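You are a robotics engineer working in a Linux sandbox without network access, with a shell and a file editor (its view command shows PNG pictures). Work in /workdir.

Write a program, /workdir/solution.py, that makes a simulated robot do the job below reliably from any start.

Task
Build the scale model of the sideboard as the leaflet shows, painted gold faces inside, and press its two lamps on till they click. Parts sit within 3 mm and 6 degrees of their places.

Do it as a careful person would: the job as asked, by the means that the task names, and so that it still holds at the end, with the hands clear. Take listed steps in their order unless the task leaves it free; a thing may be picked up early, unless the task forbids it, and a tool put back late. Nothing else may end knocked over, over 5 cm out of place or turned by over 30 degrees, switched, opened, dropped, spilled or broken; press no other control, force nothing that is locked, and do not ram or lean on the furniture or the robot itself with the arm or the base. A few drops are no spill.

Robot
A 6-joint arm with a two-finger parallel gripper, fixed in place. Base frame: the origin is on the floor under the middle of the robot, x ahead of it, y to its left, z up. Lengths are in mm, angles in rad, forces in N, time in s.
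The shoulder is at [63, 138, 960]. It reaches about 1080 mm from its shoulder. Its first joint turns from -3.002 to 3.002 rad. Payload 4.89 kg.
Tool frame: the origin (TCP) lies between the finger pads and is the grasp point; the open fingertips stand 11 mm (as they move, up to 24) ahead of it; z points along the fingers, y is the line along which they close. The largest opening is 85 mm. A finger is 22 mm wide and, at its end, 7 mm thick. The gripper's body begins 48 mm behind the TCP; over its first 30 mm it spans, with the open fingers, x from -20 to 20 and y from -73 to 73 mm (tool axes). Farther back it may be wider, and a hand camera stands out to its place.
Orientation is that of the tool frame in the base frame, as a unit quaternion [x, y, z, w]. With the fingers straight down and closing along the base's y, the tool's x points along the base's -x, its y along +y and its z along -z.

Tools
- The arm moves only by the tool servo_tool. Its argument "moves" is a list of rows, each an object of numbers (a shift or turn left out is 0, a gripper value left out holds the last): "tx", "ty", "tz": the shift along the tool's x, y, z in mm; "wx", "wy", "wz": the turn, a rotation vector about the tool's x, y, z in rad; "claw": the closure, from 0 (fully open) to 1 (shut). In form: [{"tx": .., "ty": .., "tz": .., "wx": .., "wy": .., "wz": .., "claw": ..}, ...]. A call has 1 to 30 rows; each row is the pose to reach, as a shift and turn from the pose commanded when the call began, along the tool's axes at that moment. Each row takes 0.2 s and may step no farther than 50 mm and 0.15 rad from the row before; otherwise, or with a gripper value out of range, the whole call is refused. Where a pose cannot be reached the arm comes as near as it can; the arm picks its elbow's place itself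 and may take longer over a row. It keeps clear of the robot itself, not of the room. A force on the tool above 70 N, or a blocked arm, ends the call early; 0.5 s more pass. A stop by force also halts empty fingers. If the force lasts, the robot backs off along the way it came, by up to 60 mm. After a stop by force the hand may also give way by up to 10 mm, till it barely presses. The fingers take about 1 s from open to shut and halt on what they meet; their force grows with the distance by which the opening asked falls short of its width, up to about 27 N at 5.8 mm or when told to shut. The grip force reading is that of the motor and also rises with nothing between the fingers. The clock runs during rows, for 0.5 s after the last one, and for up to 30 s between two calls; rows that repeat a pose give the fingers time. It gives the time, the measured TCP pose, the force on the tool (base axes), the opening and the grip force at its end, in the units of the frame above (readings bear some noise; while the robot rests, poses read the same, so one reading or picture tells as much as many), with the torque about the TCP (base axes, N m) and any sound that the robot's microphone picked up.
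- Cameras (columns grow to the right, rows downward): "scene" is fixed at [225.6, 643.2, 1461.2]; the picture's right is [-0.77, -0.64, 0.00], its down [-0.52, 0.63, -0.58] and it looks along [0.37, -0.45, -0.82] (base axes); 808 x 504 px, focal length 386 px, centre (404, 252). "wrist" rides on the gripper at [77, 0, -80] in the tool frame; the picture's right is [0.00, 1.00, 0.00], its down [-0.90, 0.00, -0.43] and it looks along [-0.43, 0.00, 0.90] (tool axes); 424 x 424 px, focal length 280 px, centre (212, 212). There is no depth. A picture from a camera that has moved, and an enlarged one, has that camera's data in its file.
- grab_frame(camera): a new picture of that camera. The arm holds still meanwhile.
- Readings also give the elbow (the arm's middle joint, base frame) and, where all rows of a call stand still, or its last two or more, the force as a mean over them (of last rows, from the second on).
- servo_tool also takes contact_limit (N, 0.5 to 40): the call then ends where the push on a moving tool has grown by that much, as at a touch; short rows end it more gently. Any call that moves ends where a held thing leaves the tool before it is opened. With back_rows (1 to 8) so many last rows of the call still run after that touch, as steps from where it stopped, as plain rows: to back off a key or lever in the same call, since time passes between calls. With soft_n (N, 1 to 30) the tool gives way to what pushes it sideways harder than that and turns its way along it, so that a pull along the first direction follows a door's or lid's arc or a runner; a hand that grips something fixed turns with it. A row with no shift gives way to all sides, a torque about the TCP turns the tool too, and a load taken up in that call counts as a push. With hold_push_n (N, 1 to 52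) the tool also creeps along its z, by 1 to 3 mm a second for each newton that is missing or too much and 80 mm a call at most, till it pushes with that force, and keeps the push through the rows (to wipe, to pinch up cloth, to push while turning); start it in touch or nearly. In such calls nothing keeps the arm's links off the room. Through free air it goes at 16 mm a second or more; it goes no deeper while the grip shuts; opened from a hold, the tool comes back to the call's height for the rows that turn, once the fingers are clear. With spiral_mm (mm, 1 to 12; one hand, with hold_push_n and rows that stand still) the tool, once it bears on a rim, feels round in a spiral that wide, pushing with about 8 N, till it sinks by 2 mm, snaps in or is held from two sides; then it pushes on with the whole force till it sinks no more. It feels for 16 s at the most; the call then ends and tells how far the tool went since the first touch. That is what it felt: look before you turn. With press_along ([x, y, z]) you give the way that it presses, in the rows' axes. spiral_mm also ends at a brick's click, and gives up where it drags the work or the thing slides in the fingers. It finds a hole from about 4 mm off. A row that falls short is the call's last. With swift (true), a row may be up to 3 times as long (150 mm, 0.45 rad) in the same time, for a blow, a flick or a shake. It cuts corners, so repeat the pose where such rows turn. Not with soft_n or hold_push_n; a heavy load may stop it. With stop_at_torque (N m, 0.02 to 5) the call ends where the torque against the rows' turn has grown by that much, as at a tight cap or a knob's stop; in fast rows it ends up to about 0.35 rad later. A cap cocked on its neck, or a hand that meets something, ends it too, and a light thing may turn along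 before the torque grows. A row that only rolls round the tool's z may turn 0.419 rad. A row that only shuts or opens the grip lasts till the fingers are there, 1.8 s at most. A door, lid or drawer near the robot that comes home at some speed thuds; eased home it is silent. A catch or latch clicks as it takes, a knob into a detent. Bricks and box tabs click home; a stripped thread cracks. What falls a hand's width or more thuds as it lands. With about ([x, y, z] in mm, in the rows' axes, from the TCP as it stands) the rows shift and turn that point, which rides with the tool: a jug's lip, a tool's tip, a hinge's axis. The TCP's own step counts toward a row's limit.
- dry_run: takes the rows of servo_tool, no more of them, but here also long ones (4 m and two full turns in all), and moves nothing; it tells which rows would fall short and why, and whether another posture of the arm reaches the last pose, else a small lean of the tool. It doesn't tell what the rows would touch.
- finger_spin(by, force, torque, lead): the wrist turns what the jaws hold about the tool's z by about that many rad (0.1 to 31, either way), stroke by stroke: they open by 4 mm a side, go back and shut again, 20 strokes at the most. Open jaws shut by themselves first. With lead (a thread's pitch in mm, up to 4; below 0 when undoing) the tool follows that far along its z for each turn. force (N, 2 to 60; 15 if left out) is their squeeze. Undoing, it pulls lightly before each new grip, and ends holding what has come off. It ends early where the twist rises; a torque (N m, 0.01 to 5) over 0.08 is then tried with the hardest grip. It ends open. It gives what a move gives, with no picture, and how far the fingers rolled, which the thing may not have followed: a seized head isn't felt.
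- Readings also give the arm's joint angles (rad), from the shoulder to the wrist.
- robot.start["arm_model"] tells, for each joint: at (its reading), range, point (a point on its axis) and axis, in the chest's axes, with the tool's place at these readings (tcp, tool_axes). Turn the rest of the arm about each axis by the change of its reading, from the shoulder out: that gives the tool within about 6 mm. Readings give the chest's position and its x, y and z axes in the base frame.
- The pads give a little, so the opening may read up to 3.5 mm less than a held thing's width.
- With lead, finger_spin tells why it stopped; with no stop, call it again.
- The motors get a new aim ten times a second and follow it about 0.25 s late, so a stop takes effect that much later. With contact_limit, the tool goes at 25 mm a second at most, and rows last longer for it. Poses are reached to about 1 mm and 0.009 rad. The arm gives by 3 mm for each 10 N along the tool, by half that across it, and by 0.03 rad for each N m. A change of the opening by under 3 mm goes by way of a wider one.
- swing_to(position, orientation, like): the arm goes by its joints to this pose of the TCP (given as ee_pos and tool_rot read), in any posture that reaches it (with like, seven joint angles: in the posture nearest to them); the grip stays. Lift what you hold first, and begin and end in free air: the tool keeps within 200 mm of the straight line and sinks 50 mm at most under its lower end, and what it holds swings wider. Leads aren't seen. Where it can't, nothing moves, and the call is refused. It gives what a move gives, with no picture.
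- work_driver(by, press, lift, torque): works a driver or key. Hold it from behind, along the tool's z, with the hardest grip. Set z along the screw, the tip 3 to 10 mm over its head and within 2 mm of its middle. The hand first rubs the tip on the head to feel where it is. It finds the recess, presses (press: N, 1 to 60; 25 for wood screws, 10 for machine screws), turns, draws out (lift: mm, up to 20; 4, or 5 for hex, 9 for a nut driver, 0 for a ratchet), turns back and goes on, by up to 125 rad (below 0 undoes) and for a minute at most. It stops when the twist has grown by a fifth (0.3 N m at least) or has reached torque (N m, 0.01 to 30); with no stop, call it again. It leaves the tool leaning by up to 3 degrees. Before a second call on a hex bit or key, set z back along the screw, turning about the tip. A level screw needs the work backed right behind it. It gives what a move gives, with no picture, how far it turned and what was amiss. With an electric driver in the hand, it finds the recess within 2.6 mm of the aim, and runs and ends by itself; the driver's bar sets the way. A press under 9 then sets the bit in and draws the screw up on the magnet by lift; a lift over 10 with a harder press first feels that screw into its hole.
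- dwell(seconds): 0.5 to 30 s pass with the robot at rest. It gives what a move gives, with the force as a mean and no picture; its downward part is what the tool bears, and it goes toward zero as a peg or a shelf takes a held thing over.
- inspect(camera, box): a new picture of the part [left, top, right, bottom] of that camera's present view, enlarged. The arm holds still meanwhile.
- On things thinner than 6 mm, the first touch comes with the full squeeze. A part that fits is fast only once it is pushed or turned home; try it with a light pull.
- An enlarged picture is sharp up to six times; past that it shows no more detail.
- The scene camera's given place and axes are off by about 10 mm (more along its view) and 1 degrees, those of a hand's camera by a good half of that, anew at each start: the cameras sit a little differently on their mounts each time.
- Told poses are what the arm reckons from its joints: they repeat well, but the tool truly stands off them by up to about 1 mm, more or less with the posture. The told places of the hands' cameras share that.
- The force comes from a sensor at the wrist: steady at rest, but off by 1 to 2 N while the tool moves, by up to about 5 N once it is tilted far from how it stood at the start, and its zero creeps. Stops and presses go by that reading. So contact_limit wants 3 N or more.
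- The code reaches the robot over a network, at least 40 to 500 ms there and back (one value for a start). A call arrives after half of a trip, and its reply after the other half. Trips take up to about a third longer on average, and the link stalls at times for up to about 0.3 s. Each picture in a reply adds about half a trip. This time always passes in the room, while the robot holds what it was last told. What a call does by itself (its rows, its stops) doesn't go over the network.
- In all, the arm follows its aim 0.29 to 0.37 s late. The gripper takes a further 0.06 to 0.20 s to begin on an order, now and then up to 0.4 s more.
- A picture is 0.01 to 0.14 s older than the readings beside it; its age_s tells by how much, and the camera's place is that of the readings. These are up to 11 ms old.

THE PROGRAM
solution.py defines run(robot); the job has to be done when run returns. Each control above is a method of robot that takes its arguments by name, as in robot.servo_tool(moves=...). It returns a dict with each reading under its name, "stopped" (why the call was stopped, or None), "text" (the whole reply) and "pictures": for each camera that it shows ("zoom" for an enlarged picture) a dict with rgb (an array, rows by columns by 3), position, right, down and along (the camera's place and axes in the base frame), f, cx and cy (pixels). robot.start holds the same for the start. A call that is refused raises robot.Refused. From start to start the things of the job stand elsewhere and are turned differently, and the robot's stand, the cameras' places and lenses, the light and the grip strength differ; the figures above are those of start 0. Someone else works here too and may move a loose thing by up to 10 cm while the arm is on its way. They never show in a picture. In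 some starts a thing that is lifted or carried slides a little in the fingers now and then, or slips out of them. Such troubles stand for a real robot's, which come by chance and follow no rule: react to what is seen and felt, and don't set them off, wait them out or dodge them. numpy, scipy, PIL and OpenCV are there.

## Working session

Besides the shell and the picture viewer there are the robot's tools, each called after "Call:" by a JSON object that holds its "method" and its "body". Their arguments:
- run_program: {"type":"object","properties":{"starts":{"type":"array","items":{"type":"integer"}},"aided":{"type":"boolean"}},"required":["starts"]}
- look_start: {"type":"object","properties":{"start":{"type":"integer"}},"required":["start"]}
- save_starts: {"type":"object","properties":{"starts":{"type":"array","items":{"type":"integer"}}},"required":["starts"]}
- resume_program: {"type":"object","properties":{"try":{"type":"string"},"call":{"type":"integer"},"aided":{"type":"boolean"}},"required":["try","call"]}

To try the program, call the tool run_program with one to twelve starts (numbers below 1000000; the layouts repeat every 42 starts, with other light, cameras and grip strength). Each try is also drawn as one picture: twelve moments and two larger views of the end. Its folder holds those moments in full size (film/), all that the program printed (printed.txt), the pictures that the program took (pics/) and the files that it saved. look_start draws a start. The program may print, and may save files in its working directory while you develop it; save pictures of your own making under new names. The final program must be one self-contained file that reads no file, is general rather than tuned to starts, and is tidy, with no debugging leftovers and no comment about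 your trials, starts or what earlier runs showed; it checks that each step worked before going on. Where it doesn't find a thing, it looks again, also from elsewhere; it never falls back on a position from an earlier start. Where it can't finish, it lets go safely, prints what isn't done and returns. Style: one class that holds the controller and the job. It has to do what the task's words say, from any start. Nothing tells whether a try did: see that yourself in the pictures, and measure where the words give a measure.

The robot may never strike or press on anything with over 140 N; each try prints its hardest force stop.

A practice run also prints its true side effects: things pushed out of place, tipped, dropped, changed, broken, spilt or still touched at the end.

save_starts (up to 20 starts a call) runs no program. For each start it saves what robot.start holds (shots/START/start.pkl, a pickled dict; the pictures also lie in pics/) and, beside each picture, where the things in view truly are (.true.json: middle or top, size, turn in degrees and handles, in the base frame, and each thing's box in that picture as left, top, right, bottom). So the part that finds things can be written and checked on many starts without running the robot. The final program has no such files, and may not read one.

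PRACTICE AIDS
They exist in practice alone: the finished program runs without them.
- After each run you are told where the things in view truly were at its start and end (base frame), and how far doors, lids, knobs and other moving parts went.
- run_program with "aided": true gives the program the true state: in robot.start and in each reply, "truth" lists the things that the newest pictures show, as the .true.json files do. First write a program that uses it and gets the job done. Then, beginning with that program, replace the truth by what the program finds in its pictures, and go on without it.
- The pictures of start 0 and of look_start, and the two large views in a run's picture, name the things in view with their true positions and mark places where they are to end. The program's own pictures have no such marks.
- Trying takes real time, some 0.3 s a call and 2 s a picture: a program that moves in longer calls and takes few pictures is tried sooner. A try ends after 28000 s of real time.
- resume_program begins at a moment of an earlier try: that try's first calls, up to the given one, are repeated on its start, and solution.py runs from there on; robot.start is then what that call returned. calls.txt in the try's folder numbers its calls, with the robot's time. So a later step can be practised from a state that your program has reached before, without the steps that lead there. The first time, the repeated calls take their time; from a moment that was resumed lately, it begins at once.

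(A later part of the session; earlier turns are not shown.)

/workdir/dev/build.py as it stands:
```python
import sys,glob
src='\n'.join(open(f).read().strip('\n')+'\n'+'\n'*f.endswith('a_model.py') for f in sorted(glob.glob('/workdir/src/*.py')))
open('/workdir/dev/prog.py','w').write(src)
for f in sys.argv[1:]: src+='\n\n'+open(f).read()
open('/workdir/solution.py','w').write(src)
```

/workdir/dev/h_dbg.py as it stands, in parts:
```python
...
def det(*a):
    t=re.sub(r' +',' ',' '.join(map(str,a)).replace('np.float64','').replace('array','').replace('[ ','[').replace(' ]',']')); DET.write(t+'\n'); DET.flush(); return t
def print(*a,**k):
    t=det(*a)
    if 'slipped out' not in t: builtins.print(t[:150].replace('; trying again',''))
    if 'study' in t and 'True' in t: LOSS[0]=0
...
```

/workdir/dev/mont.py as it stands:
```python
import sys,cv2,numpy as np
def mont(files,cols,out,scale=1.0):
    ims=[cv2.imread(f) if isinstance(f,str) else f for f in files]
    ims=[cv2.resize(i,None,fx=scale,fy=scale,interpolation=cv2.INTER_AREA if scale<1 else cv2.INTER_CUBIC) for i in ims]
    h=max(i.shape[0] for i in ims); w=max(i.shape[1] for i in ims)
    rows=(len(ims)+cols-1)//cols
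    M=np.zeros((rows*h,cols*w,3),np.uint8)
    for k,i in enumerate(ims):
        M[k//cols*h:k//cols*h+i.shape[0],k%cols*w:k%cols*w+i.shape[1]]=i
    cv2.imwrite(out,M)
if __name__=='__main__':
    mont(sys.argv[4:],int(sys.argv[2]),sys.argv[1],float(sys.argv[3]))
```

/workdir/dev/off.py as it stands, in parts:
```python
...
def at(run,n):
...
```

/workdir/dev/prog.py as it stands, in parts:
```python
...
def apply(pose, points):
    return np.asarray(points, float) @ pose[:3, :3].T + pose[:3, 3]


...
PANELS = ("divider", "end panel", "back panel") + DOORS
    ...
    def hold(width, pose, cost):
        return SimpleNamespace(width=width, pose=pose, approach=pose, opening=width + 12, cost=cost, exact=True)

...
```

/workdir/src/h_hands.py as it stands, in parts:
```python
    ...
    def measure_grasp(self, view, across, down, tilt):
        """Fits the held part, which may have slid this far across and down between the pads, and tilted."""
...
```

```bash
cd /workdir; python3 dev/mont.py /tmp/m.png 2 0.7 runs/046_start135/v060_*.jpg runs/046_start135/v061_*.jpg runs/046_start128/v037_*.jpg runs/046_start128/v038_*.jpg; cat src/d_fit.py
```

```text
    # ------------------------------------------------------------------ fitting things to their edges

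    @staticmethod
    def edge_maps(view, blur):
        """For twelve directions, how surely (0 to 255) an edge runs through each pixel, smeared by `blur` pixels."""
        if not hasattr(view, "edges"):
            smooth = cv2.GaussianBlur(view.rgb, (0, 0), 0.9)
            light = smooth.mean(2, keepdims=True) + 50
            gx, gy = (cv2.Sobel(smooth, -1, i, 1 - i) / (8 * light) for i in (1, 0))
            xx, xy, yy = (gx * gx).sum(2), (gx * gy).sum(2), (gy * gy).sum(2)
            ceiling = cv2.dilate(xx + yy, np.ones((3, 3))) + 4 * np.median(xx + yy) + 0.018 ** 2
            angles = np.radians(np.arange(12, dtype=np.float32) * 15)
            across = [xx * np.cos(a) ** 2 + xy * np.sin(2 * a) + yy * np.sin(a) ** 2 for a in angles]
            maps = np.dstack([np.maximum(6 * power - 5 * (xx + yy), 0) / ceiling for power in across])
            view.edges = {0: np.round(255 * np.minimum(maps, 1)).astype(np.uint8)}
        if blur not in view.edges:
            view.edges[blur] = cv2.GaussianBlur(view.edges[0], (0, 0), blur)
        return view.edges[blur]

    def in_sight(self, view, thing, points):
        """Which of these points of a thing a view shows."""
        eye, world = self.eye(view), apply(thing.pose, points)
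        pixels = self.project(view, eye, world)
        shown = ((pixels > 3) & (pixels < np.array(view.rgb.shape[1::-1]) - 4)).all(1)
        shown &= (world - eye[:3, 3]) @ eye[:3, 2] > 20
        for boxes, slack in ((self.boxes_of([thing]), 0.3), (self.boxes_of(self.others(thing)), 1.0),
                             (self.hand_in_view(view), -0.3)):
            shown[shown] = ~self.hidden(eye[:3, 3], world[shown], boxes, slack)
        return shown

    def seen_edges(self, view, thing):
        """The thing's edge points that a view shows, their pixels and the edges' normals there."""
        points, directions = outline(thing.kind)
        if thing.kind == "lamp":
            facing = frame(np.zeros(3), apply(inv(thing.pose), self.eye(view)[:3, 3]), Z)
            points, directions = apply(facing, points), apply(facing, directions)
        shown = self.in_sight(view, thing, points)
        points, directions = points[shown], directions[shown]
        here, there = (self.project(view, self.eye(view), apply(thing.pose, p)) for p in (points, points + directions))
        return points, here, unit(there - here + 1e-9)[:, ::-1] * [-1, 1]

    @staticmethod
    def edge_offsets(view, pixels, normals, reach):
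        """How far along its normal the nearest clear edge is from each pixel; NaN where there is none."""
        steps = np.arange(-reach - 1.5, reach + 1.6, 0.25)
        line = pixels[:, None] + steps[:, None] * normals[:, None]
        sideways = (normals[:, ::-1] * [-1, 1])[:, None]
        profile = np.mean([cv2.remap(view.rgb, (line + aside * sideways).astype(np.float32), None, cv2.INTER_LINEAR,
                                     borderMode=cv2.BORDER_REPLICATE) for aside in (-2, -1, 0, 1, 2)], axis=0)
        slope = 4 * np.linalg.norm(gaussian_filter1d(profile, 2.5, axis=1, order=1, mode="nearest"), axis=2)
        before, middle, after = slope[:, 5:-7], slope[:, 6:-6], slope[:, 7:-5]
        steps = steps[6:-6]
        clear = (middle >= before) & (middle > after) & (middle > 0.016 * (profile.mean((1, 2))[:, None] + 50))
        best = np.argmax(clear * np.sqrt(middle) * np.exp(-(steps / reach) ** 2), axis=1)
        before, middle, after, clear = (a[np.arange(len(best)), best] for a in (before, middle, after, clear))
        nudge = 0.125 * (before - after) / np.minimum(before - 2 * middle + after, -1e-6)
        return np.where(clear, steps[best] + nudge, np.nan)

    def agreement(self, things, views):
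        """The share of these things' edges in sight that the pictures bear out."""
        scores = [np.zeros(12)]
        for view, thing in itertools.product(views, things):
            _, pixels, normals = self.seen_edges(view, thing)
            columns, rows = np.round(pixels).astype(int).T
            scores.append(np.minimum(self.edge_maps(view, 0)[rows, columns, self.direction_bin(normals)] / 128, 1))
        return float(np.concatenate(scores).mean())

    @staticmethod
    def direction_bin(normals):
        return np.round(np.degrees(np.arctan2(normals[..., 1], normals[..., 0])) / 15).astype(int) % 12

    @staticmethod
    def rarity(normals):
        """Weights that let a few edge points count against many that all run another way."""
        alike = (np.abs(normals @ normals.T) > 0.9).mean(1)
        return np.minimum(0.5 / alike, 4) ** 0.75

    def scan(self, things, views, spread, about, tries):
        """The twist, in units of the spread, at which the things' edges lie best on those in the pictures."""
        sights = []
        for view, thing in itertools.product(views, things):
            points, _, normals = self.seen_edges(view, thing)
            if len(points):
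                weights = np.cumsum(self.rarity(normals))
                some = np.searchsorted(weights, np.linspace(0, weights[-1], min(len(points), 40 + 120 // len(views))))
                sights.append((view, apply(inv(about) @ thing.pose, points[some]), self.direction_bin(normals[some])))
        guesses = self.random.uniform(-1, 1, (tries, 6))
        guesses[0] = 0
        for scatter in (0.15, 0.09, 0.05, 0.03, 0.02):
            twists = guesses * spread
            turns = Rotation.from_rotvec(twists[:, 3:]).as_matrix().transpose(0, 2, 1)
            scores = np.zeros(len(guesses))
            for view, points, bins in sights:
                eye = inv(about) @ self.eye(view)
                pixels = self.project(view, eye, points @ turns + twists[:, None, :3])
                smear = scatter * spread[:3].max() * view.f / np.linalg.norm(eye[:3, 3])
                maps = self.edge_maps(view, 0.7 * 2 ** int(np.clip(np.log2(smear + 1e-9), 0, 3)))
                pixels = np.clip(np.round(pixels), 0, np.array(maps.shape[1::-1]) - 1).astype(int)
                scores += maps[pixels[..., 1], pixels[..., 0], bins].sum(1)
            elite = guesses[np.argsort(-scores * (1 - 0.02 * (guesses ** 2).sum(1)))[:tries // 40]]
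            brood = np.repeat(elite, 14, axis=0)
            guesses = np.vstack([elite, np.clip(brood + self.random.normal(0, scatter, brood.shape), -1, 1)])
        return guesses[0]

    def fit(self, things, views, spread, about=None, tries=1600, mount_spread=None):
        """Moves things as one onto their edges in the pictures and returns how well they then agree.

        The spread tells how far off they may be: three shifts (mm) and three turns (degrees) in the
        frame `about`. With a mount_spread, the hand camera's error is fitted along with them.
        """
        if about is None:
            about = frame(self.middle(things[0]), things[0].pose[:3, 0] + 1e-6 * Y, Z)
        spread = np.r_[spread, [] if mount_spread is None else mount_spread]
        spread = spread * np.resize(np.repeat([1, np.pi / 180], 3), len(spread))
        starts, mount = [inv(about) @ thing.pose for thing in things], self.mount_error
        guess = np.zeros(len(spread))

        def move(scaled):
            twists = scaled * spread
            moved = about @ from_twist(twists[:6])
            for thing, start in zip(things, starts):
                thing.pose = moved @ start
            if mount_spread is not None:
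                self.mount_error = mount @ from_twist(twists[6:])

        def misses(scaled, sights):
            move(scaled)
            return np.concatenate([((self.project(view, self.eye(view), apply(thing.pose, points)) - found)
                                    * normals).sum(1) for view, thing, points, found, normals in sights])

        if tries:
            guess[:6] = self.scan(things, views, spread[:6], about, tries)
        for reach in (3, 2.5, 2, 1.5, 1.5):
            move(guess)
            sights = []
            for view, thing in itertools.product(views, things):
                points, pixels, normals = self.seen_edges(view, thing)
                if len(points):
                    offsets = self.edge_offsets(view, pixels, normals, reach)
                    ok = np.isfinite(offsets)
                    sights.append((view, thing, points[ok], (pixels + offsets[:, None] * normals)[ok], normals[ok]))
            if not sights:
                break
            miss = misses(guess, sights)
            slopes = np.column_stack([misses(guess + step, sights) - miss for step in 0.01 * np.eye(len(guess))]) / 0.01
            step = np.zeros(len(guess))
            for _ in range(4):
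                weighted = slopes.T / (1 + ((miss + slopes @ step) / (reach / 3)) ** 2)
                step = -np.linalg.solve(weighted @ slopes + 6 * np.eye(len(guess)), weighted @ miss + 6 * guess)
            guess += step
        move(guess)
        return self.agreement(things, views)

    def track(self, things, view, near, far, about=None, tries=3200):
        """Fits things close to where they are thought to be, and farther off only if that is clearly better."""
        starts, results = [thing.pose for thing in things], []
        for spread, count, bonus in ((near, 0, 0.06), (far, tries, 0)):
            for thing, pose in zip(things, starts):
                thing.pose = pose
            score = self.fit(things, [view], spread, about, count)
            results.append((score + bonus, score, [thing.pose for thing in things]))
        _, score, poses = max(results, key=lambda result: result[0])
        for thing, pose in zip(things, poses):
            thing.pose = pose
        return score
```

View /tmp/m.png

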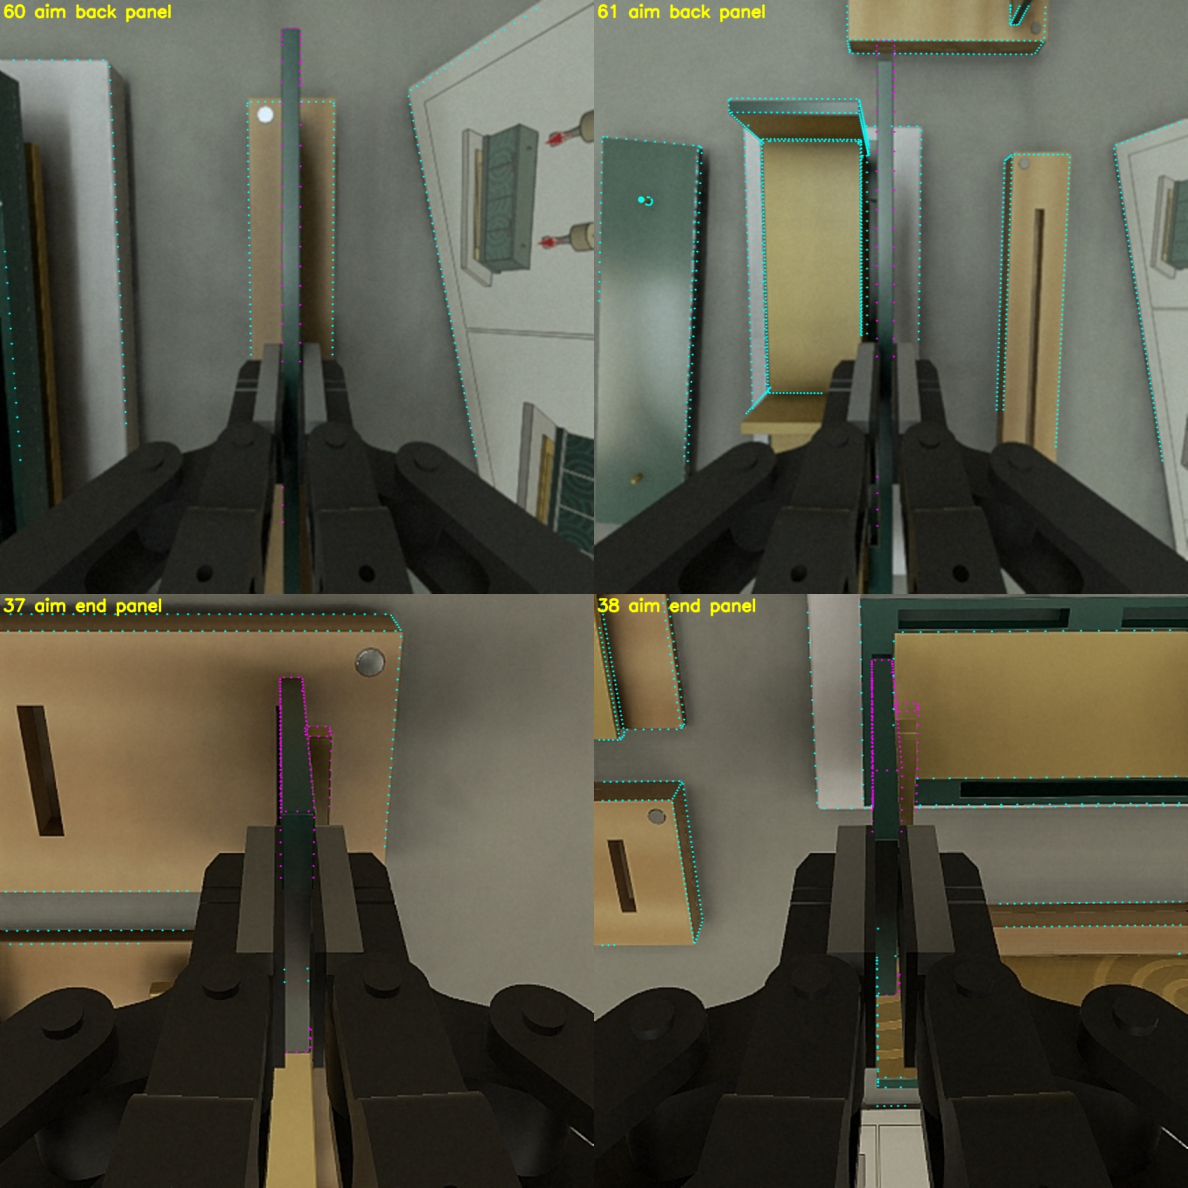

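```bash
cd /workdir/dev; cat > t38.py <<'E'
from off import *
import glob,os,re,sys
NAME={'divider':'divider','end panel':'end panel','back panel':'long','left door':'left-hand','right door':'right-hand','shelf':'shelf','top':'top','lamp':'lamp'}
MID={'divider':(0,0,26),'end panel':(0,2.5,26),'back panel':(0,0,26),'left door':(0,-1,26),'right door':(0,-1,26),'shelf':(0,0,2.5),'top':(0,0,1.5),'lamp':(0,0,44.5)}
def terr(b,p):
    c=apply(p.pose,MID[p.kind]); ts=[t for t in b.truth if NAME[p.kind] in t['name']]
    t=min(ts,key=lambda t:np.linalg.norm(np.array(t['centre'])-c)); return p.pose[:3,:3].T@(np.array(t['centre'])-c),t['tilt']
N=0
for d in sorted(glob.glob('/workdir/runs/'+sys.argv[1]+'*')):
    run=os.path.basename(d)
    if run.endswith('138'): continue
    txt=open(d+'/detail.txt').read().split('\n'); first=False
    for i,l in enumerate(txt):
        m=re.match(r' grasp v(\d+)',l)
        if not m or txt[i-1].startswith(' pre'): continue
        n=int(m.group(1)); out=[]
        for slip in (14,24):
            b,v=at(run,n)
            if not(b.held.kind in PANELS and b.hold.width<10): break
            g0=b.grasp.copy(); s=b.measure_grasp(v,0.05,slip,0.05); e,t=terr(b,b.held); out.append((round(s,2),e.round(1),(b.grasp-g0)[2,3].round(1)))
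        else:
            N+=1
            if max(abs(o[1][2]) for o in out)>2.5 or abs(out[0][2])>4: print(run,n,b.held.kind,t,out)
print(N)
E
(python3 t38.py 046 > /tmp/a.txt &  python3 t38.py 045 > /tmp/b.txt; python3 t38.py 039 >> /tmp/b.txt; wait); cat /tmp/a.txt /tmp/b.txt | sed 's/np.float64//g; s/array//g; s/  */ /g'
```

```text
046_start127 49 end panel 0 [(0.64, ([ 0.2, 0.4, -5.5]), (-0.6)), (0.64, ([ 0.2, 0.4, -5.5]), (-0.6))]
046_start127 51 end panel 0 [(0.57, ([ 0.2, 0. , -5.6]), (-0.3)), (0.57, ([ 0.2, 0. , -5.6]), (-0.3))]
046_start127 72 back panel 0 [(0.59, ([ 0.7, -0.6, 9. ]), (7.5)), (0.56, ([ 0.7, -0.6, 11.1]), (9.5))]
046_start127 73 back panel 0 [(0.6, ([ 0.5, -0.4, 6.3]), (-0.1)), (0.6, ([ 0.5, -0.4, 6.3]), (-0.1))]
046_start127 74 back panel 0 [(0.66, ([ 0.5, -0.6, -2.2]), (-8.4)), (0.66, ([ 0.5, -0.6, -2.2]), (-8.4))]
046_start127 97 right door 0 [(0.63, ([-0.4, 1. , -2.7]), (13.0)), (0.63, ([-0.4, 1. , -2.7]), (13.1))]
046_start127 99 right door 0 [(0.63, ([-0.3, 0.9, -3.8]), (-0.2)), (0.63, ([-0.3, 0.9, -3.8]), (-0.2))]
046_start127 100 right door 0 [(0.59, ([-0.1, 0.6, -3.4]), (-0.0)), (0.59, ([-0.1, 0.6, -3.4]), (-0.0))]
046_start127 101 right door 0 [(0.74, ([-0.2, 0.2, -3.4]), (-0.2)), (0.74, ([-0.2, 0.2, -3.4]), (-0.2))]
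046_start127 102 right door 0 [(0.71, ([ 0.1, 0.7, -3.5]), (-0.1)), (0.71, ([ 0.1, 0.7, -3.5]), (-0.1))]
046_start128 38 end panel 14 [(0.33, ([ 4.1, 1.3, -6.2]), (13.7)), (0.34, ([ 4.1, 1.3, -5.9]), (14.0))]
046_start128 40 end panel 14 [(0.54, ([ 4.1, 1.2, -5.6]), (0.1)), (0.54, ([ 4.1, 1.2, -5.6]), (0.1))]
046_start128 112 right door 0 [(0.67, ([-1.1, -0.4, -0.4]), (4.3)), (0.67, ([-1.1, -0.4, -0.3]), (4.3))]
046_start129 98 right door 0 [(0.63, ([ 0.4, 0.5, -0.1]), (6.7)), (0.62, ([ 0.4, 0.5, -0.1]), (6.7))]
046_start131 32 end panel 0 [(0.58, ([ 1.5, 0.1, -2.9]), (0.7)), (0.58, ([ 1.5, 0.1, -2.9]), (0.7))]
046_start131 39 end panel 0 [(0.68, ([-1.1, 0.1, -6. ]), (0.3)), (0.68, ([-1.1, 0.1, -6. ]), (0.3))]
046_start131 41 end panel 0 [(0.62, ([-2. , 0.1, -5.4]), (0.1)), (0.62, ([-2. , 0.1, -5.4]), (0.1))]
046_start131 42 end panel 0 [(0.7, ([-1.3, -0. , -5.2]), (0.1)), (0.7, ([-1.3, -0. , -5.2]), (0.1))]
046_start132 76 left door 0 [(0.67, ([-0.2, -0.9, -2.6]), (0.8)), (0.67, ([-0.2, -0.9, -2.6]), (0.8))]
046_start135 61 back panel 2 [(0.56, ([ 1.5, -0. , -14.9]), (5.5)), (0.57, ([ 1.5, -0. , -8.1]), (11.8))]
046_start135 63 back panel 3 [(0.4, ([ 0.7, -0.2, -15.6]), (-0.0)), (0.4, ([ 0.7, -0.2, -15.6]), (-0.0))]
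046_start135 64 back panel 7 [(0.47, ([ -0.7, -4.4, -14.8]), (-0.2)), (0.47, ([ -0.7, -4.4, -14.8]), (-0.2))]
046_start135 132 back panel 0 [(0.61, ([-0.1, -0. , -5.7]), (0.2)), (0.7, ([-0.1, -0. , 1.2]), (7.1))]
046_start135 133 back panel 0 [(0.62, ([ 0.1, -0.2, -5.5]), (0.2)), (0.71, ([ 0.1, -0.2, 3. ]), (8.7))]
046_start136 76 back panel 0 [(0.76, ([-1.1, -0.4, 2.7]), (0.0)), (0.76, ([-1.1, -0.4, 2.7]), (0.0))]
278
045_start96 62 back panel 0 [(0.63, ([-0.7, -0.2, 2.8]), (2.5)), (0.64, ([-0.7, -0.2, 2.9]), (2.5))]
045_start96 64 back panel 0 [(0.62, ([ 0.1, -0.6, 2.6]), (-0.3)), (0.62, ([ 0.1, -0.6, 2.6]), (-0.3))]
045_start96 66 back panel 0 [(0.61, ([-0.3, -0.5, 2.8]), (-0.0)), (0.61, ([-0.3, -0.5, 2.8]), (-0.0))]
045_start98 44 end panel 0 [(0.65, ([ 0.8, -1.2, 1.8]), (6.6)), (0.65, ([ 0.8, -1.2, 1.8]), (6.6))]
045_start98 51 end panel 0 [(0.62, ([-0.5, 0.2, 2.6]), (10.6)), (0.62, ([-0.5, 0.2, 2.6]), (10.6))]
045_start98 53 end panel 1 [(0.62, ([-0.6, 0.1, 2.7]), (0.0)), (0.62, ([-0.6, 0.1, 2.7]), (0.0))]
154
039_start88 44 end panel 0 [(0.72, ([0.9, 1.2, 0.3]), (12.6)), (0.73, ([0.9, 1.2, 0.3]), (12.7))]
039_start88 165 right door 0 [(0.61, ([ 1.4, -0.6, -4.1]), (0.1)), (0.61, ([ 1.4, -0.6, -4.1]), (0.1))]
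039_start88 167 right door 0 [(0.62, ([ 0.7, -1.1, -4.1]), (-0.1)), (0.62, ([ 0.7, -1.1, -4.1]), (-0.1))]
039_start91 79 back panel 0 [(0.46, ([-0.2, -1.3, -4.2]), (6.7)), (0.58, ([-0.2, -1.3, 2.7]), (13.1))]
039_start91 81 back panel 1 [(0.59, ([ 0.2, -1.5, 1.3]), (5.1)), (0.54, ([ 0.3, -1.5, 4.8]), (8.4))]
039_start91 83 back panel 0 [(0.62, ([-0. , -1.4, -3.8]), (0.2)), (0.62, ([-0. , -1.4, -3.8]), (0.2))]
039_start93 106 right door 0 [(0.65, ([-2.1, -0.2, 0.9]), (12.4)), (0.66, ([-2.1, -0.2, 0.9]), (12.5))]
155
```

```bash
cd /workdir; python3 dev/build.py dev/h_dbg.py; python3 dev/replay.py 020_start5 17; tail -3 /tmp/rep/detail.txt | cut -c1-200
```

```text
 lamp [-293.2 -46.5 0.5 92.8 0.1] False
 divider [433.1 12.2 2.2 -116.4 88.1] False
 base v17 True 0.15 [0. 0. 0.]
```

Call:
{"method": "run_program", "body": {"starts": [138,260,266,139,140,141,142,143,144,145,168,169], "aided": true}}

```text
start 138: the program ran to its end; ended at 883 s after 407 calls; force stops 0; side effects: none; picture: runs/050_start138/film.png
truly, at the start (base frame, mm): model end panel middle [826.0, 419.0, 782.0], turned 45.0 degrees; model end panel middle [914.0, 331.0, 782.0], turned -135.0 degrees; model divider middle [883.0, 211.0, 748.0], turned -171.0 degrees; model shelf middle [750.0, 318.0, 757.0], turned 45.0 degrees; model shelf middle [813.0, 255.0, 757.0], turned 45.0 degrees; long model panel middle [697.0, 612.0, 782.0], turned -45.0 degrees; left-hand model door middle [434.0, 731.0, 782.0], turned -45.0 degrees; left-hand model door middle [445.0, 834.0, 782.0], turned -45.0 degrees; right-hand model door middle [363.0, 802.0, 782.0], turned -45.0 degrees; right-hand model door middle [512.0, 766.0, 782.0], turned -45.0 degrees; model top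 middle [484.0, 441.0, 751.0], turned -61.0 degrees; model lamp middle [607.0, 798.0, 784.0], turned 53.0 degrees; model lamp middle [224.0, 674.0, 784.0], turned -22.0 degrees
truly, at the end (base frame, mm): model end panel middle [518.0, 606.0, 818.0], turned -136.0 degrees; long model panel middle [624.0, 538.0, 818.0], turned -45.0 degrees; left-hand model door middle [516.0, 567.0, 818.0], turned -45.0 degrees; left-hand model door middle [606.0, 475.0, 818.0], turned -45.0 degrees; right-hand model door middle [651.0, 429.0, 818.0], turned -46.0 degrees; right-hand model door middle [561.0, 521.0, 818.0], turned -46.0 degrees; model top middle [604.0, 519.0, 857.0], turned -46.0 degrees; model lamp middle [668.0, 453.0, 904.0], turned 9.0 degrees; model lamp middle [540.0, 584.0, 904.0], turned 177.0 degrees; model base middle [604.0, 518.0, 766.0], turned -45.0 degrees
 LOST #53 divider w49.0 at [383. -124. 121.]
 study v29 divider True 0.66 [431. -42.4 6.8 54.1 87.8] true-est [-0.7 -0.9 0.4] tilt 88/88
 find_model #96
 top [1.3 0.7] [0.86, 0.72]
The sideboard is built.
JUDGE 1.0 1.4 1.4 2.9 1.5 0.9 1.0 0.7 0.4 1.3 1.8 1.1 1.4
t 882.5 cpu 144 calls 407 pics 147

start 260: the program ran to its end; ended at 764 s after 394 calls; force stops 0; side effects: none; picture: runs/050_start260/film.png
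truly, at the start (base frame, mm): model end panel middle [719.0, 384.0, 782.0], turned 45.0 degrees; model end panel middle [808.0, 295.0, 782.0], turned -135.0 degrees; model divider middle [823.0, 227.0, 747.0], turned -95.0 degrees; model shelf middle [643.0, 283.0, 757.0], turned 45.0 degrees; model shelf middle [707.0, 219.0, 757.0], turned 45.0 degrees; long model panel middle [590.0, 576.0, 782.0], turned -45.0 degrees; left-hand model door middle [328.0, 696.0, 782.0], turned -45.0 degrees; left-hand model door middle [339.0, 798.0, 782.0], turned -45.0 degrees; right-hand model door middle [257.0, 767.0, 782.0], turned -45.0 degrees; right-hand model door middle [406.0, 731.0, 782.0], turned -45.0 degrees; model top middle [360.0, 436.0, 751.0], turned -56.0 degrees; model lamp middle [515.0, 868.0, 784.0], turned -11.0 degrees; model lamp middle [159.0, 643.0, 784.0], turned 18.0 degrees; model base middle [499.0, 484.0, 766.0], turned -45.0 degrees
truly, at the end (base frame, mm): model end panel middle [587.0, 398.0, 818.0], turned 45.0 degrees; left-hand model door middle [411.0, 533.0, 818.0], turned -45.0 degrees; left-hand model door middle [502.0, 442.0, 818.0], turned -45.0 degrees; right-hand model door middle [548.0, 397.0, 818.0], turned -45.0 degrees; right-hand model door middle [457.0, 488.0, 818.0], turned -45.0 degrees; model top middle [500.0, 485.0, 856.0], turned -45.0 degrees; model lamp middle [565.0, 420.0, 904.0], turned -59.0 degrees; model lamp middle [435.0, 550.0, 904.0], turned 36.0 degrees; model base middle [500.0, 485.0, 766.0], turned -45.0 degrees; leaflet middle [742.0, 620.0, 873.0], turned -49.0 degrees
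 top [0.4 -0.1] [0.86, 0.68]
The sideboard is built.
JUDGE 0.0 1.1 0.1 1.1 0.9 0.7 0.8 0.7 0.4 0.2 0.5 0.1 0.1
t 764.0 cpu 109 calls 394 pics 139

start 266: the program ran to its end; ended at 978 s after 419 calls; force stops 0; side effects: none; picture: runs/050_start266/film.png
truly, at the start (base frame, mm): model end panel middle [896.0, 348.0, 782.0], turned 45.0 degrees; model end panel middle [985.0, 260.0, 782.0], turned -135.0 degrees; model divider middle [1026.0, 222.0, 747.0], turned 144.0 degrees; model shelf middle [824.0, 245.0, 757.0], turned 46.0 degrees; model shelf middle [884.0, 184.0, 757.0], turned 45.0 degrees; long model panel middle [767.0, 541.0, 782.0], turned -45.0 degrees; left-hand model door middle [505.0, 660.0, 782.0], turned -45.0 degrees; left-hand model door middle [515.0, 763.0, 782.0], turned -45.0 degrees; right-hand model door middle [434.0, 731.0, 782.0], turned -45.0 degrees; right-hand model door middle [583.0, 696.0, 782.0], turned -45.0 degrees; model top middle [580.0, 353.0, 751.0], turned 128.0 degrees; model lamp middle [337.0, 769.0, 784.0], turned 139.0 degrees; model lamp middle [368.0, 524.0, 784.0], turned 52.0 degrees
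truly, at the end (base frame, mm): model end panel middle [590.0, 536.0, 818.0], turned -136.0 degrees; left-hand model door middle [588.0, 497.0, 818.0], turned -46.0 degrees; left-hand model door middle [677.0, 405.0, 818.0], turned -46.0 degrees; right-hand model door middle [722.0, 359.0, 818.0], turned -46.0 degrees; right-hand model door middle [632.0, 451.0, 818.0], turned -46.0 degrees; model top middle [675.0, 447.0, 856.0], turned 134.0 degrees; model lamp middle [611.0, 513.0, 904.0], turned 90.0 degrees; model lamp middle [738.0, 381.0, 904.0], turned 163.0 degrees; model base middle [676.0, 448.0, 766.0], turned -46.0 degrees
 nudge #46
 find_model #241
 top [-0.5 -1.3] [0.86, 0.72]
The sideboard is built.
JUDGE 0.0 0.7 0.7 1.9 0.7 0.3 0.9 0.9 1.3 0.5 1.5 2.1 1.6
t 977.2 cpu 160 calls 419 pics 149

start 139: the program ran to its end; ended at 689 s after 381 calls; force stops 0; side effects: none; picture: runs/050_start139/film.png
truly, at the start (base frame, mm): model end panel middle [826.0, 348.0, 782.0], turned 45.0 degrees; model end panel middle [914.0, 260.0, 782.0], turned -135.0 degrees; model divider middle [723.0, 301.0, 751.0], turned -33.0 degrees; model shelf middle [750.0, 247.0, 757.0], turned 45.0 degrees; model shelf middle [812.0, 182.0, 757.0], turned 44.0 degrees; long model panel middle [697.0, 541.0, 782.0], turned -45.0 degrees; left-hand model door middle [434.0, 660.0, 782.0], turned -45.0 degrees; left-hand model door middle [445.0, 763.0, 782.0], turned -45.0 degrees; right-hand model door middle [363.0, 731.0, 782.0], turned -45.0 degrees; right-hand model door middle [512.0, 696.0, 782.0], turned -45.0 degrees; model top middle [524.0, 327.0, 751.0], turned 144.0 degrees; model lamp middle [417.0, 494.0, 784.0], turned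 56.0 degrees; model lamp middle [603.0, 711.0, 784.0], turned -125.0 degrees; model base middle [605.0, 449.0, 766.0], turned -45.0 degrees
truly, at the end (base frame, mm): model end panel middle [691.0, 362.0, 818.0], turned 45.0 degrees; left-hand model door middle [516.0, 497.0, 818.0], turned -45.0 degrees; left-hand model door middle [607.0, 406.0, 818.0], turned -45.0 degrees; right-hand model door middle [652.0, 361.0, 818.0], turned -45.0 degrees; right-hand model door middle [562.0, 451.0, 818.0], turned -45.0 degrees; model top middle [605.0, 449.0, 856.0], turned 135.0 degrees; model lamp middle [670.0, 384.0, 904.0], turned 36.0 degrees; model lamp middle [539.0, 514.0, 904.0], turned -125.0 degrees; model base middle [605.0, 449.0, 766.0], turned -45.0 degrees
 top [0.3 1.2] [0.87, 0.74]
The sideboard is built.
JUDGE 0.0 1.1 0.9 0.9 0.7 0.5 0.8 0.7 0.7 1.0 0.5 0.1 0.9
t 689.4 cpu 105 calls 381 pics 137

start 140: the program ran to its end; ended at 1346 s after 576 calls; force stops 0; side effects: none; picture: runs/050_start140/film.png
truly, at the start (base frame, mm): model end panel middle [896.0, 348.0, 782.0], turned 45.0 degrees; model end panel middle [985.0, 260.0, 782.0], turned -135.0 degrees; model divider middle [1026.0, 222.0, 747.0], turned 144.0 degrees; model shelf middle [824.0, 245.0, 757.0], turned 46.0 degrees; model shelf middle [884.0, 184.0, 757.0], turned 45.0 degrees; long model panel middle [767.0, 541.0, 782.0], turned -45.0 degrees; left-hand model door middle [505.0, 660.0, 782.0], turned -45.0 degrees; left-hand model door middle [515.0, 763.0, 782.0], turned -45.0 degrees; right-hand model door middle [434.0, 731.0, 782.0], turned -45.0 degrees; right-hand model door middle [583.0, 696.0, 782.0], turned -45.0 degrees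; model top middle [580.0, 353.0, 751.0], turned 128.0 degrees; model lamp middle [337.0, 769.0, 784.0], turned 139.0 degrees; model lamp middle [368.0, 524.0, 784.0], turned 52.0 degrees; model base middle [675.0, 449.0, 766.0], turned -45.0 degrees
truly, at the end (base frame, mm): model end panel middle [762.0, 362.0, 818.0], turned 45.0 degrees; left-hand model door middle [587.0, 497.0, 818.0], turned -45.0 degrees; left-hand model door middle [678.0, 406.0, 818.0], turned -45.0 degrees; right-hand model door middle [723.0, 361.0, 818.0], turned -45.0 degrees; right-hand model door middle [633.0, 451.0, 818.0], turned -45.0 degrees; model top middle [675.0, 449.0, 856.0], turned 135.0 degrees; model lamp middle [610.0, 514.0, 904.0], turned 138.0 degrees; model lamp middle [740.0, 384.0, 904.0], turned 165.0 degrees; model base middle [675.0, 449.0, 766.0], turned -45.0 degrees
 nudge #46
 study v70 back panel False 0.23 [ 1.4 113. 10.9 179.9 81.6] true-est [0.3 28.9 -3.1] tilt 0/82
 felt back panel False
 seated back panel v86 False [0.37, 0.78] [0. 0. 0.] true-est [-8.4 -1.8 6.8] tilt 3/0 t 642.1
 felt back panel False
 seated back panel v90 False [0.35, 0.78] [0. 0. 0.] true-est [-8.4 -1.9 6.8] tilt 3/0 t 682.9
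 LOST #291 back panel w5 at [9. 27. 91.]
 study v103 back panel True 0.70 [ 4.1 25.5 56.5 -179.9 3.8] true-est [-0.5 -3.1 2.5] tilt 2/4
 felt back panel False
 seated back panel v104 False [0.35, 0.78] [0. 0. 0.] true-est [-3.4 -2.6 6.8] tilt 2/0 t 803.2
 felt back panel False
 seated back panel v108 False [0.35, 0.78] [0. -0. 0.] true-est [-3.4 -2.6 6.8] tilt 2/0 t 843.5
 review #410
 top [0. 0.8] [0.86, 0.75]
The sideboard is built.
JUDGE 0.0 0.1 245.9 1.6 0.9 0.7 0.2 0.4 1.0 0.2 0.5 0.1 0.1
t 1346.1 cpu 305 calls 576 pics 185

start 141: the program ran to its end; ended at 1119 s after 464 calls; force stops 0; side effects: none; picture: runs/050_start141/film.png
truly, at the start (base frame, mm): model end panel middle [755.0, 348.0, 782.0], turned 45.0 degrees; model end panel middle [843.0, 260.0, 782.0], turned -135.0 degrees; model divider middle [696.0, 90.0, 748.0], turned 90.0 degrees; model shelf middle [680.0, 238.0, 757.0], turned 47.0 degrees; model shelf middle [740.0, 179.0, 757.0], turned 48.0 degrees; long model panel middle [626.0, 541.0, 782.0], turned -45.0 degrees; left-hand model door middle [363.0, 660.0, 782.0], turned -45.0 degrees; left-hand model door middle [374.0, 763.0, 782.0], turned -45.0 degrees; right-hand model door middle [293.0, 731.0, 782.0], turned -45.0 degrees; right-hand model door middle [441.0, 696.0, 782.0], turned -45.0 degrees; model top middle [379.0, 447.0, 751.0], turned -49.0 degrees; model lamp middle [467.0, 864.0, 784.0], turned -153.0 degrees; model lamp middle [188.0, 585.0, 784.0], turned 95.0 degrees; model base middle [534.0, 449.0, 766.0], turned -45.0 degrees
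truly, at the end (base frame, mm): model end panel middle [447.0, 536.0, 818.0], turned -135.0 degrees; long model panel middle [554.0, 469.0, 818.0], turned -45.0 degrees; left-hand model door middle [445.0, 497.0, 818.0], turned -45.0 degrees; left-hand model door middle [536.0, 406.0, 818.0], turned -45.0 degrees; right-hand model door middle [582.0, 361.0, 818.0], turned -45.0 degrees; right-hand model door middle [491.0, 452.0, 818.0], turned -45.0 degrees; model top middle [534.0, 451.0, 857.0], turned 135.0 degrees; model lamp middle [469.0, 516.0, 904.0], turned -171.0 degrees; model lamp middle [599.0, 385.0, 904.0], turned 82.0 degrees; model base middle [534.0, 449.0, 766.0], turned -45.0 degrees
 find_model #125
 felt shelf False
 seated shelf v50 False [0.41, 0.42] [0. 0. 0.] true-est [ 3.5 -2.1 -12.2] tilt 13/0 t 383.4
 felt shelf False
 seated shelf v54 False [0.42, 0.42] [0. -0. 0.] true-est [ 3.4 -2.3 -12.2] tilt 13/0 t 428.6
 review #224
 home right door #373 False [-0.6 -0.9 9.8 -0.1 -0. 0.1]
 top [1.5 1.] [0.87, 0.74]
The sideboard is built.
JUDGE 0.0 0.1 0.1 0.7 1.6 0.9 0.8 0.7 0.4 0.2 2.5 1.1 1.9
t 1118.4 cpu 119 calls 464 pics 154

start 142: the program ran to its end; ended at 777 s after 404 calls; force stops 0; side effects: none; picture: runs/050_start142/film.png
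truly, at the start (base frame, mm): model end panel middle [755.0, 419.0, 782.0], turned 45.0 degrees; model end panel middle [843.0, 331.0, 782.0], turned -135.0 degrees; model divider middle [617.0, 555.0, 758.0], turned -21.0 degrees; model shelf middle [679.0, 318.0, 757.0], turned 45.0 degrees; model shelf middle [741.0, 253.0, 757.0], turned 40.0 degrees; long model panel middle [626.0, 612.0, 782.0], turned -45.0 degrees; left-hand model door middle [363.0, 731.0, 782.0], turned -45.0 degrees; left-hand model door middle [374.0, 834.0, 782.0], turned -45.0 degrees; right-hand model door middle [293.0, 802.0, 782.0], turned -45.0 degrees; right-hand model door middle [441.0, 766.0, 782.0], turned -45.0 degrees; model top middle [470.0, 412.0, 751.0], turned -51.0 degrees; model lamp middle [340.0, 555.0, 784.0], turned 148.0 degrees; model lamp middle [381.0, 925.0, 784.0], turned -171.0 degrees; model base middle [534.0, 520.0, 766.0], turned -45.0 degrees
truly, at the end (base frame, mm): left-hand model door middle [446.0, 567.0, 818.0], turned -45.0 degrees; left-hand model door middle [536.0, 477.0, 818.0], turned -45.0 degrees; right-hand model door middle [582.0, 432.0, 818.0], turned -45.0 degrees; right-hand model door middle [491.0, 522.0, 818.0], turned -45.0 degrees; model top middle [533.0, 521.0, 856.0], turned -45.0 degrees; model lamp middle [598.0, 456.0, 904.0], turned 145.0 degrees; model lamp middle [468.0, 586.0, 904.0], turned 146.0 degrees; model base middle [534.0, 520.0, 766.0], turned -45.0 degrees
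 top [1. 0.9] [0.87, 0.71]
The sideboard is built.
JUDGE 0.0 0.1 0.1 1.1 1.6 0.7 1.0 0.7 0.7 0.2 1.5 1.5 1.3
t 776.7 cpu 156 calls 404 pics 148

start 143: the program ran to its end; ended at 762 s after 378 calls; force stops 0; side effects: none; picture: runs/050_start143/film.png
truly, at the start (base frame, mm): model end panel middle [861.0, 242.0, 782.0], turned 45.0 degrees; model end panel middle [949.0, 154.0, 782.0], turned -135.0 degrees; model divider middle [879.0, -13.0, 747.0], turned 32.0 degrees; model shelf middle [790.0, 145.0, 757.0], turned 44.0 degrees; model shelf middle [845.0, 79.0, 757.0], turned 50.0 degrees; long model panel middle [732.0, 435.0, 782.0], turned -45.0 degrees; left-hand model door middle [470.0, 554.0, 782.0], turned -45.0 degrees; left-hand model door middle [480.0, 657.0, 782.0], turned -45.0 degrees; right-hand model door middle [399.0, 625.0, 782.0], turned -45.0 degrees; right-hand model door middle [547.0, 590.0, 782.0], turned -45.0 degrees; model top middle [551.0, 273.0, 751.0], turned -40.0 degrees; model lamp middle [588.0, 692.0, 784.0], turned 71.0 degrees; model lamp middle [406.0, 428.0, 784.0], turned -92.0 degrees
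truly, at the end (base frame, mm): model end panel middle [553.0, 430.0, 818.0], turned -135.0 degrees; long model panel middle [660.0, 362.0, 818.0], turned -45.0 degrees; left-hand model door middle [552.0, 391.0, 818.0], turned -45.0 degrees; left-hand model door middle [642.0, 300.0, 818.0], turned -45.0 degrees; right-hand model door middle [687.0, 255.0, 818.0], turned -45.0 degrees; right-hand model door middle [597.0, 345.0, 818.0], turned -45.0 degrees; model top middle [640.0, 343.0, 856.0], turned -45.0 degrees; model lamp middle [574.0, 408.0, 904.0], turned 46.0 degrees; model lamp middle [705.0, 278.0, 904.0], turned -86.0 degrees; model base middle [640.0, 343.0, 766.0], turned -45.0 degrees
 top [0.3 0.3] [0.87, 0.73]
The sideboard is built.
JUDGE 0.0 0.1 0.1 0.9 1.6 0.7 0.2 0.7 0.7 1.0 0.5 0.1 0.9
t 761.9 cpu 100 calls 378 pics 132

start 144: the program ran to its end; ended at 932 s after 430 calls; force stops 0; side effects: none; picture: runs/050_start144/film.png
truly, at the start (base frame, mm): model end panel middle [826.0, 419.0, 782.0], turned 45.0 degrees; model end panel middle [914.0, 331.0, 782.0], turned -135.0 degrees; model divider middle [725.0, 653.0, 747.0], turned -123.0 degrees; model shelf middle [750.0, 318.0, 757.0], turned 45.0 degrees; model shelf middle [813.0, 255.0, 757.0], turned 45.0 degrees; long model panel middle [697.0, 612.0, 782.0], turned -45.0 degrees; left-hand model door middle [434.0, 731.0, 782.0], turned -45.0 degrees; left-hand model door middle [445.0, 834.0, 782.0], turned -45.0 degrees; right-hand model door middle [363.0, 802.0, 782.0], turned -45.0 degrees; right-hand model door middle [512.0, 766.0, 782.0], turned -45.0 degrees; model top middle [539.0, 401.0, 751.0], turned -33.0 degrees; model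 lamp middle [396.0, 581.0, 784.0], turned -90.0 degrees; model lamp middle [377.0, 896.0, 784.0], turned -101.0 degrees; model base middle [605.0, 520.0, 766.0], turned -45.0 degrees
truly, at the end (base frame, mm): model end panel middle [515.0, 605.0, 818.0], turned -134.0 degrees; long model panel middle [622.0, 538.0, 818.0], turned -44.0 degrees; left-hand model door middle [514.0, 565.0, 818.0], turned -44.0 degrees; left-hand model door middle [606.0, 476.0, 818.0], turned -44.0 degrees; right-hand model door middle [652.0, 430.0, 818.0], turned -44.0 degrees; right-hand model door middle [560.0, 520.0, 818.0], turned -44.0 degrees; model top middle [603.0, 520.0, 856.0], turned -44.0 degrees; model lamp middle [669.0, 456.0, 904.0], turned 29.0 degrees; model lamp middle [537.0, 584.0, 904.0], turned -127.0 degrees; model base middle [603.0, 518.0, 766.0], turned -44.0 degrees
 nudge #48
 find_model #106
 LOST #297 right door w5 at [-238. 115. 52.]
 study v107 right door True 0.69 [-239.1 114.8 15.5 -0.3 0.5] true-est [0. -0. 0.3] tilt 0/1
 top [1.5 1.5] [0.86, 0.73]
The sideboard is built.
JUDGE 1.4 1.7 1.5 1.8 1.3 0.3 0.5 0.8 0.2 0.9 2.1 1.9 2.1
t 931.8 cpu 197 calls 430 pics 153

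start 145: the program ran to its end; ended at 857 s after 411 calls; force stops 0; side effects: none; picture: runs/050_start145/film.png
truly, at the start (base frame, mm): model end panel middle [790.0, 313.0, 782.0], turned 45.0 degrees; model end panel middle [879.0, 225.0, 782.0], turned -135.0 degrees; model divider middle [810.0, 415.0, 747.0], turned -161.0 degrees; model shelf middle [714.0, 212.0, 757.0], turned 45.0 degrees; model shelf middle [778.0, 140.0, 757.0], turned 44.0 degrees; long model panel middle [661.0, 506.0, 782.0], turned -45.0 degrees; left-hand model door middle [399.0, 625.0, 782.0], turned -45.0 degrees; left-hand model door middle [409.0, 728.0, 782.0], turned -45.0 degrees; right-hand model door middle [328.0, 696.0, 782.0], turned -45.0 degrees; right-hand model door middle [477.0, 660.0, 782.0], turned -45.0 degrees; model top middle [419.0, 367.0, 751.0], turned 115.0 degrees; model lamp middle [269.0, 529.0, 784.0], turned -74.0 degrees; model lamp middle [332.0, 622.0, 784.0], turned 29.0 degrees; model base middle [569.0, 414.0, 766.0], turned -45.0 degrees
truly, at the end (base frame, mm): model end panel middle [482.0, 500.0, 818.0], turned -135.0 degrees; left-hand model door middle [481.0, 462.0, 818.0], turned -45.0 degrees; left-hand model door middle [572.0, 371.0, 818.0], turned -45.0 degrees; right-hand model door middle [617.0, 326.0, 818.0], turned -45.0 degrees; right-hand model door middle [526.0, 416.0, 818.0], turned -45.0 degrees; model top middle [569.0, 414.0, 856.0], turned 135.0 degrees; model lamp middle [634.0, 349.0, 904.0], turned 36.0 degrees; model lamp middle [504.0, 479.0, 904.0], turned 29.0 degrees; model base middle [569.0, 414.0, 766.0], turned -45.0 degrees
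 top [0.3 0.4] [0.87, 0.72]
The sideboard is built.
JUDGE 0.0 0.9 0.1 0.7 0.9 0.7 0.2 0.4 0.7 0.2 0.5 0.1 0.1
t 857.1 cpu 121 calls 411 pics 146

start 168: the program ran to its end; ended at 874 s after 386 calls; force stops 0; side effects: none; picture: runs/050_start168/film.png
truly, at the start (base frame, mm): model end panel middle [861.0, 313.0, 782.0], turned 45.0 degrees; model end panel middle [949.0, 224.0, 782.0], turned -135.0 degrees; model divider middle [813.0, 355.0, 747.0], turned -136.0 degrees; model shelf middle [786.0, 212.0, 757.0], turned 41.0 degrees; model shelf middle [849.0, 148.0, 757.0], turned 45.0 degrees; long model panel middle [732.0, 506.0, 782.0], turned -45.0 degrees; left-hand model door middle [470.0, 625.0, 782.0], turned -45.0 degrees; left-hand model door middle [480.0, 728.0, 782.0], turned -45.0 degrees; right-hand model door middle [399.0, 696.0, 782.0], turned -45.0 degrees; right-hand model door middle [547.0, 660.0, 782.0], turned -45.0 degrees; model top middle [586.0, 254.0, 751.0], turned -45.0 degrees; model lamp middle [390.0, 470.0, 784.0], turned 8.0 degrees; model lamp middle [455.0, 518.0, 784.0], turned 138.0 degrees; model base middle [640.0, 414.0, 766.0], turned -45.0 degrees
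truly, at the end (base frame, mm): model end panel middle [551.0, 499.0, 818.0], turned -134.0 degrees; long model panel middle [658.0, 433.0, 818.0], turned -44.0 degrees; left-hand model door middle [550.0, 460.0, 818.0], turned -44.0 degrees; left-hand model door middle [642.0, 370.0, 818.0], turned -44.0 degrees; right-hand model door middle [688.0, 325.0, 818.0], turned -45.0 degrees; right-hand model door middle [596.0, 415.0, 818.0], turned -44.0 degrees; model top middle [640.0, 413.0, 856.0], turned -44.0 degrees; model lamp middle [574.0, 477.0, 904.0], turned 9.0 degrees; model lamp middle [705.0, 349.0, 904.0], turned 121.0 degrees; model base middle [639.0, 413.0, 766.0], turned -44.0 degrees
 top [0.5 0.6] [0.86, 0.73]
The sideboard is built.
JUDGE 0.0 0.7 0.7 0.7 0.7 0.3 0.5 0.5 0.2 0.9 1.1 0.2 1.2
t 872.9 cpu 104 calls 386 pics 136

start 169: the program ran to its end; ended at 791 s after 379 calls; force stops 0; side effects: none; picture: runs/050_start169/film.png
truly, at the start (base frame, mm): model end panel middle [861.0, 242.0, 782.0], turned 45.0 degrees; model end panel middle [949.0, 154.0, 782.0], turned -135.0 degrees; model divider middle [678.0, 70.0, 747.0], turned 27.0 degrees; model shelf middle [789.0, 138.0, 757.0], turned 45.0 degrees; model shelf middle [858.0, 79.0, 757.0], turned 45.0 degrees; long model panel middle [732.0, 435.0, 782.0], turned -45.0 degrees; left-hand model door middle [470.0, 554.0, 782.0], turned -45.0 degrees; left-hand model door middle [480.0, 657.0, 782.0], turned -45.0 degrees; right-hand model door middle [399.0, 625.0, 782.0], turned -45.0 degrees; right-hand model door middle [547.0, 590.0, 782.0], turned -45.0 degrees; model top middle [548.0, 218.0, 751.0], turned -39.0 degrees; model lamp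 middle [544.0, 659.0, 784.0], turned -84.0 degrees; model lamp middle [342.0, 587.0, 784.0], turned -67.0 degrees; model base middle [640.0, 343.0, 766.0], turned -45.0 degrees
truly, at the end (base frame, mm): model end panel middle [553.0, 430.0, 818.0], turned -135.0 degrees; long model panel middle [659.0, 362.0, 818.0], turned -45.0 degrees; left-hand model door middle [551.0, 391.0, 818.0], turned -45.0 degrees; left-hand model door middle [642.0, 300.0, 818.0], turned -45.0 degrees; right-hand model door middle [688.0, 255.0, 818.0], turned -45.0 degrees; right-hand model door middle [597.0, 346.0, 818.0], turned -45.0 degrees; model top middle [640.0, 344.0, 856.0], turned -45.0 degrees; model lamp middle [705.0, 279.0, 904.0], turned -128.0 degrees; model lamp middle [575.0, 409.0, 904.0], turned -64.0 degrees; model base middle [640.0, 343.0, 766.0], turned -45.0 degrees
 top [0.9 1.] [0.89, 0.76]
The sideboard is built.
JUDGE 0.0 0.1 0.1 0.9 0.7 0.5 0.8 0.7 0.4 0.2 1.1 1.1 0.9
t 790.2 cpu 96 calls 379 pics 136
```

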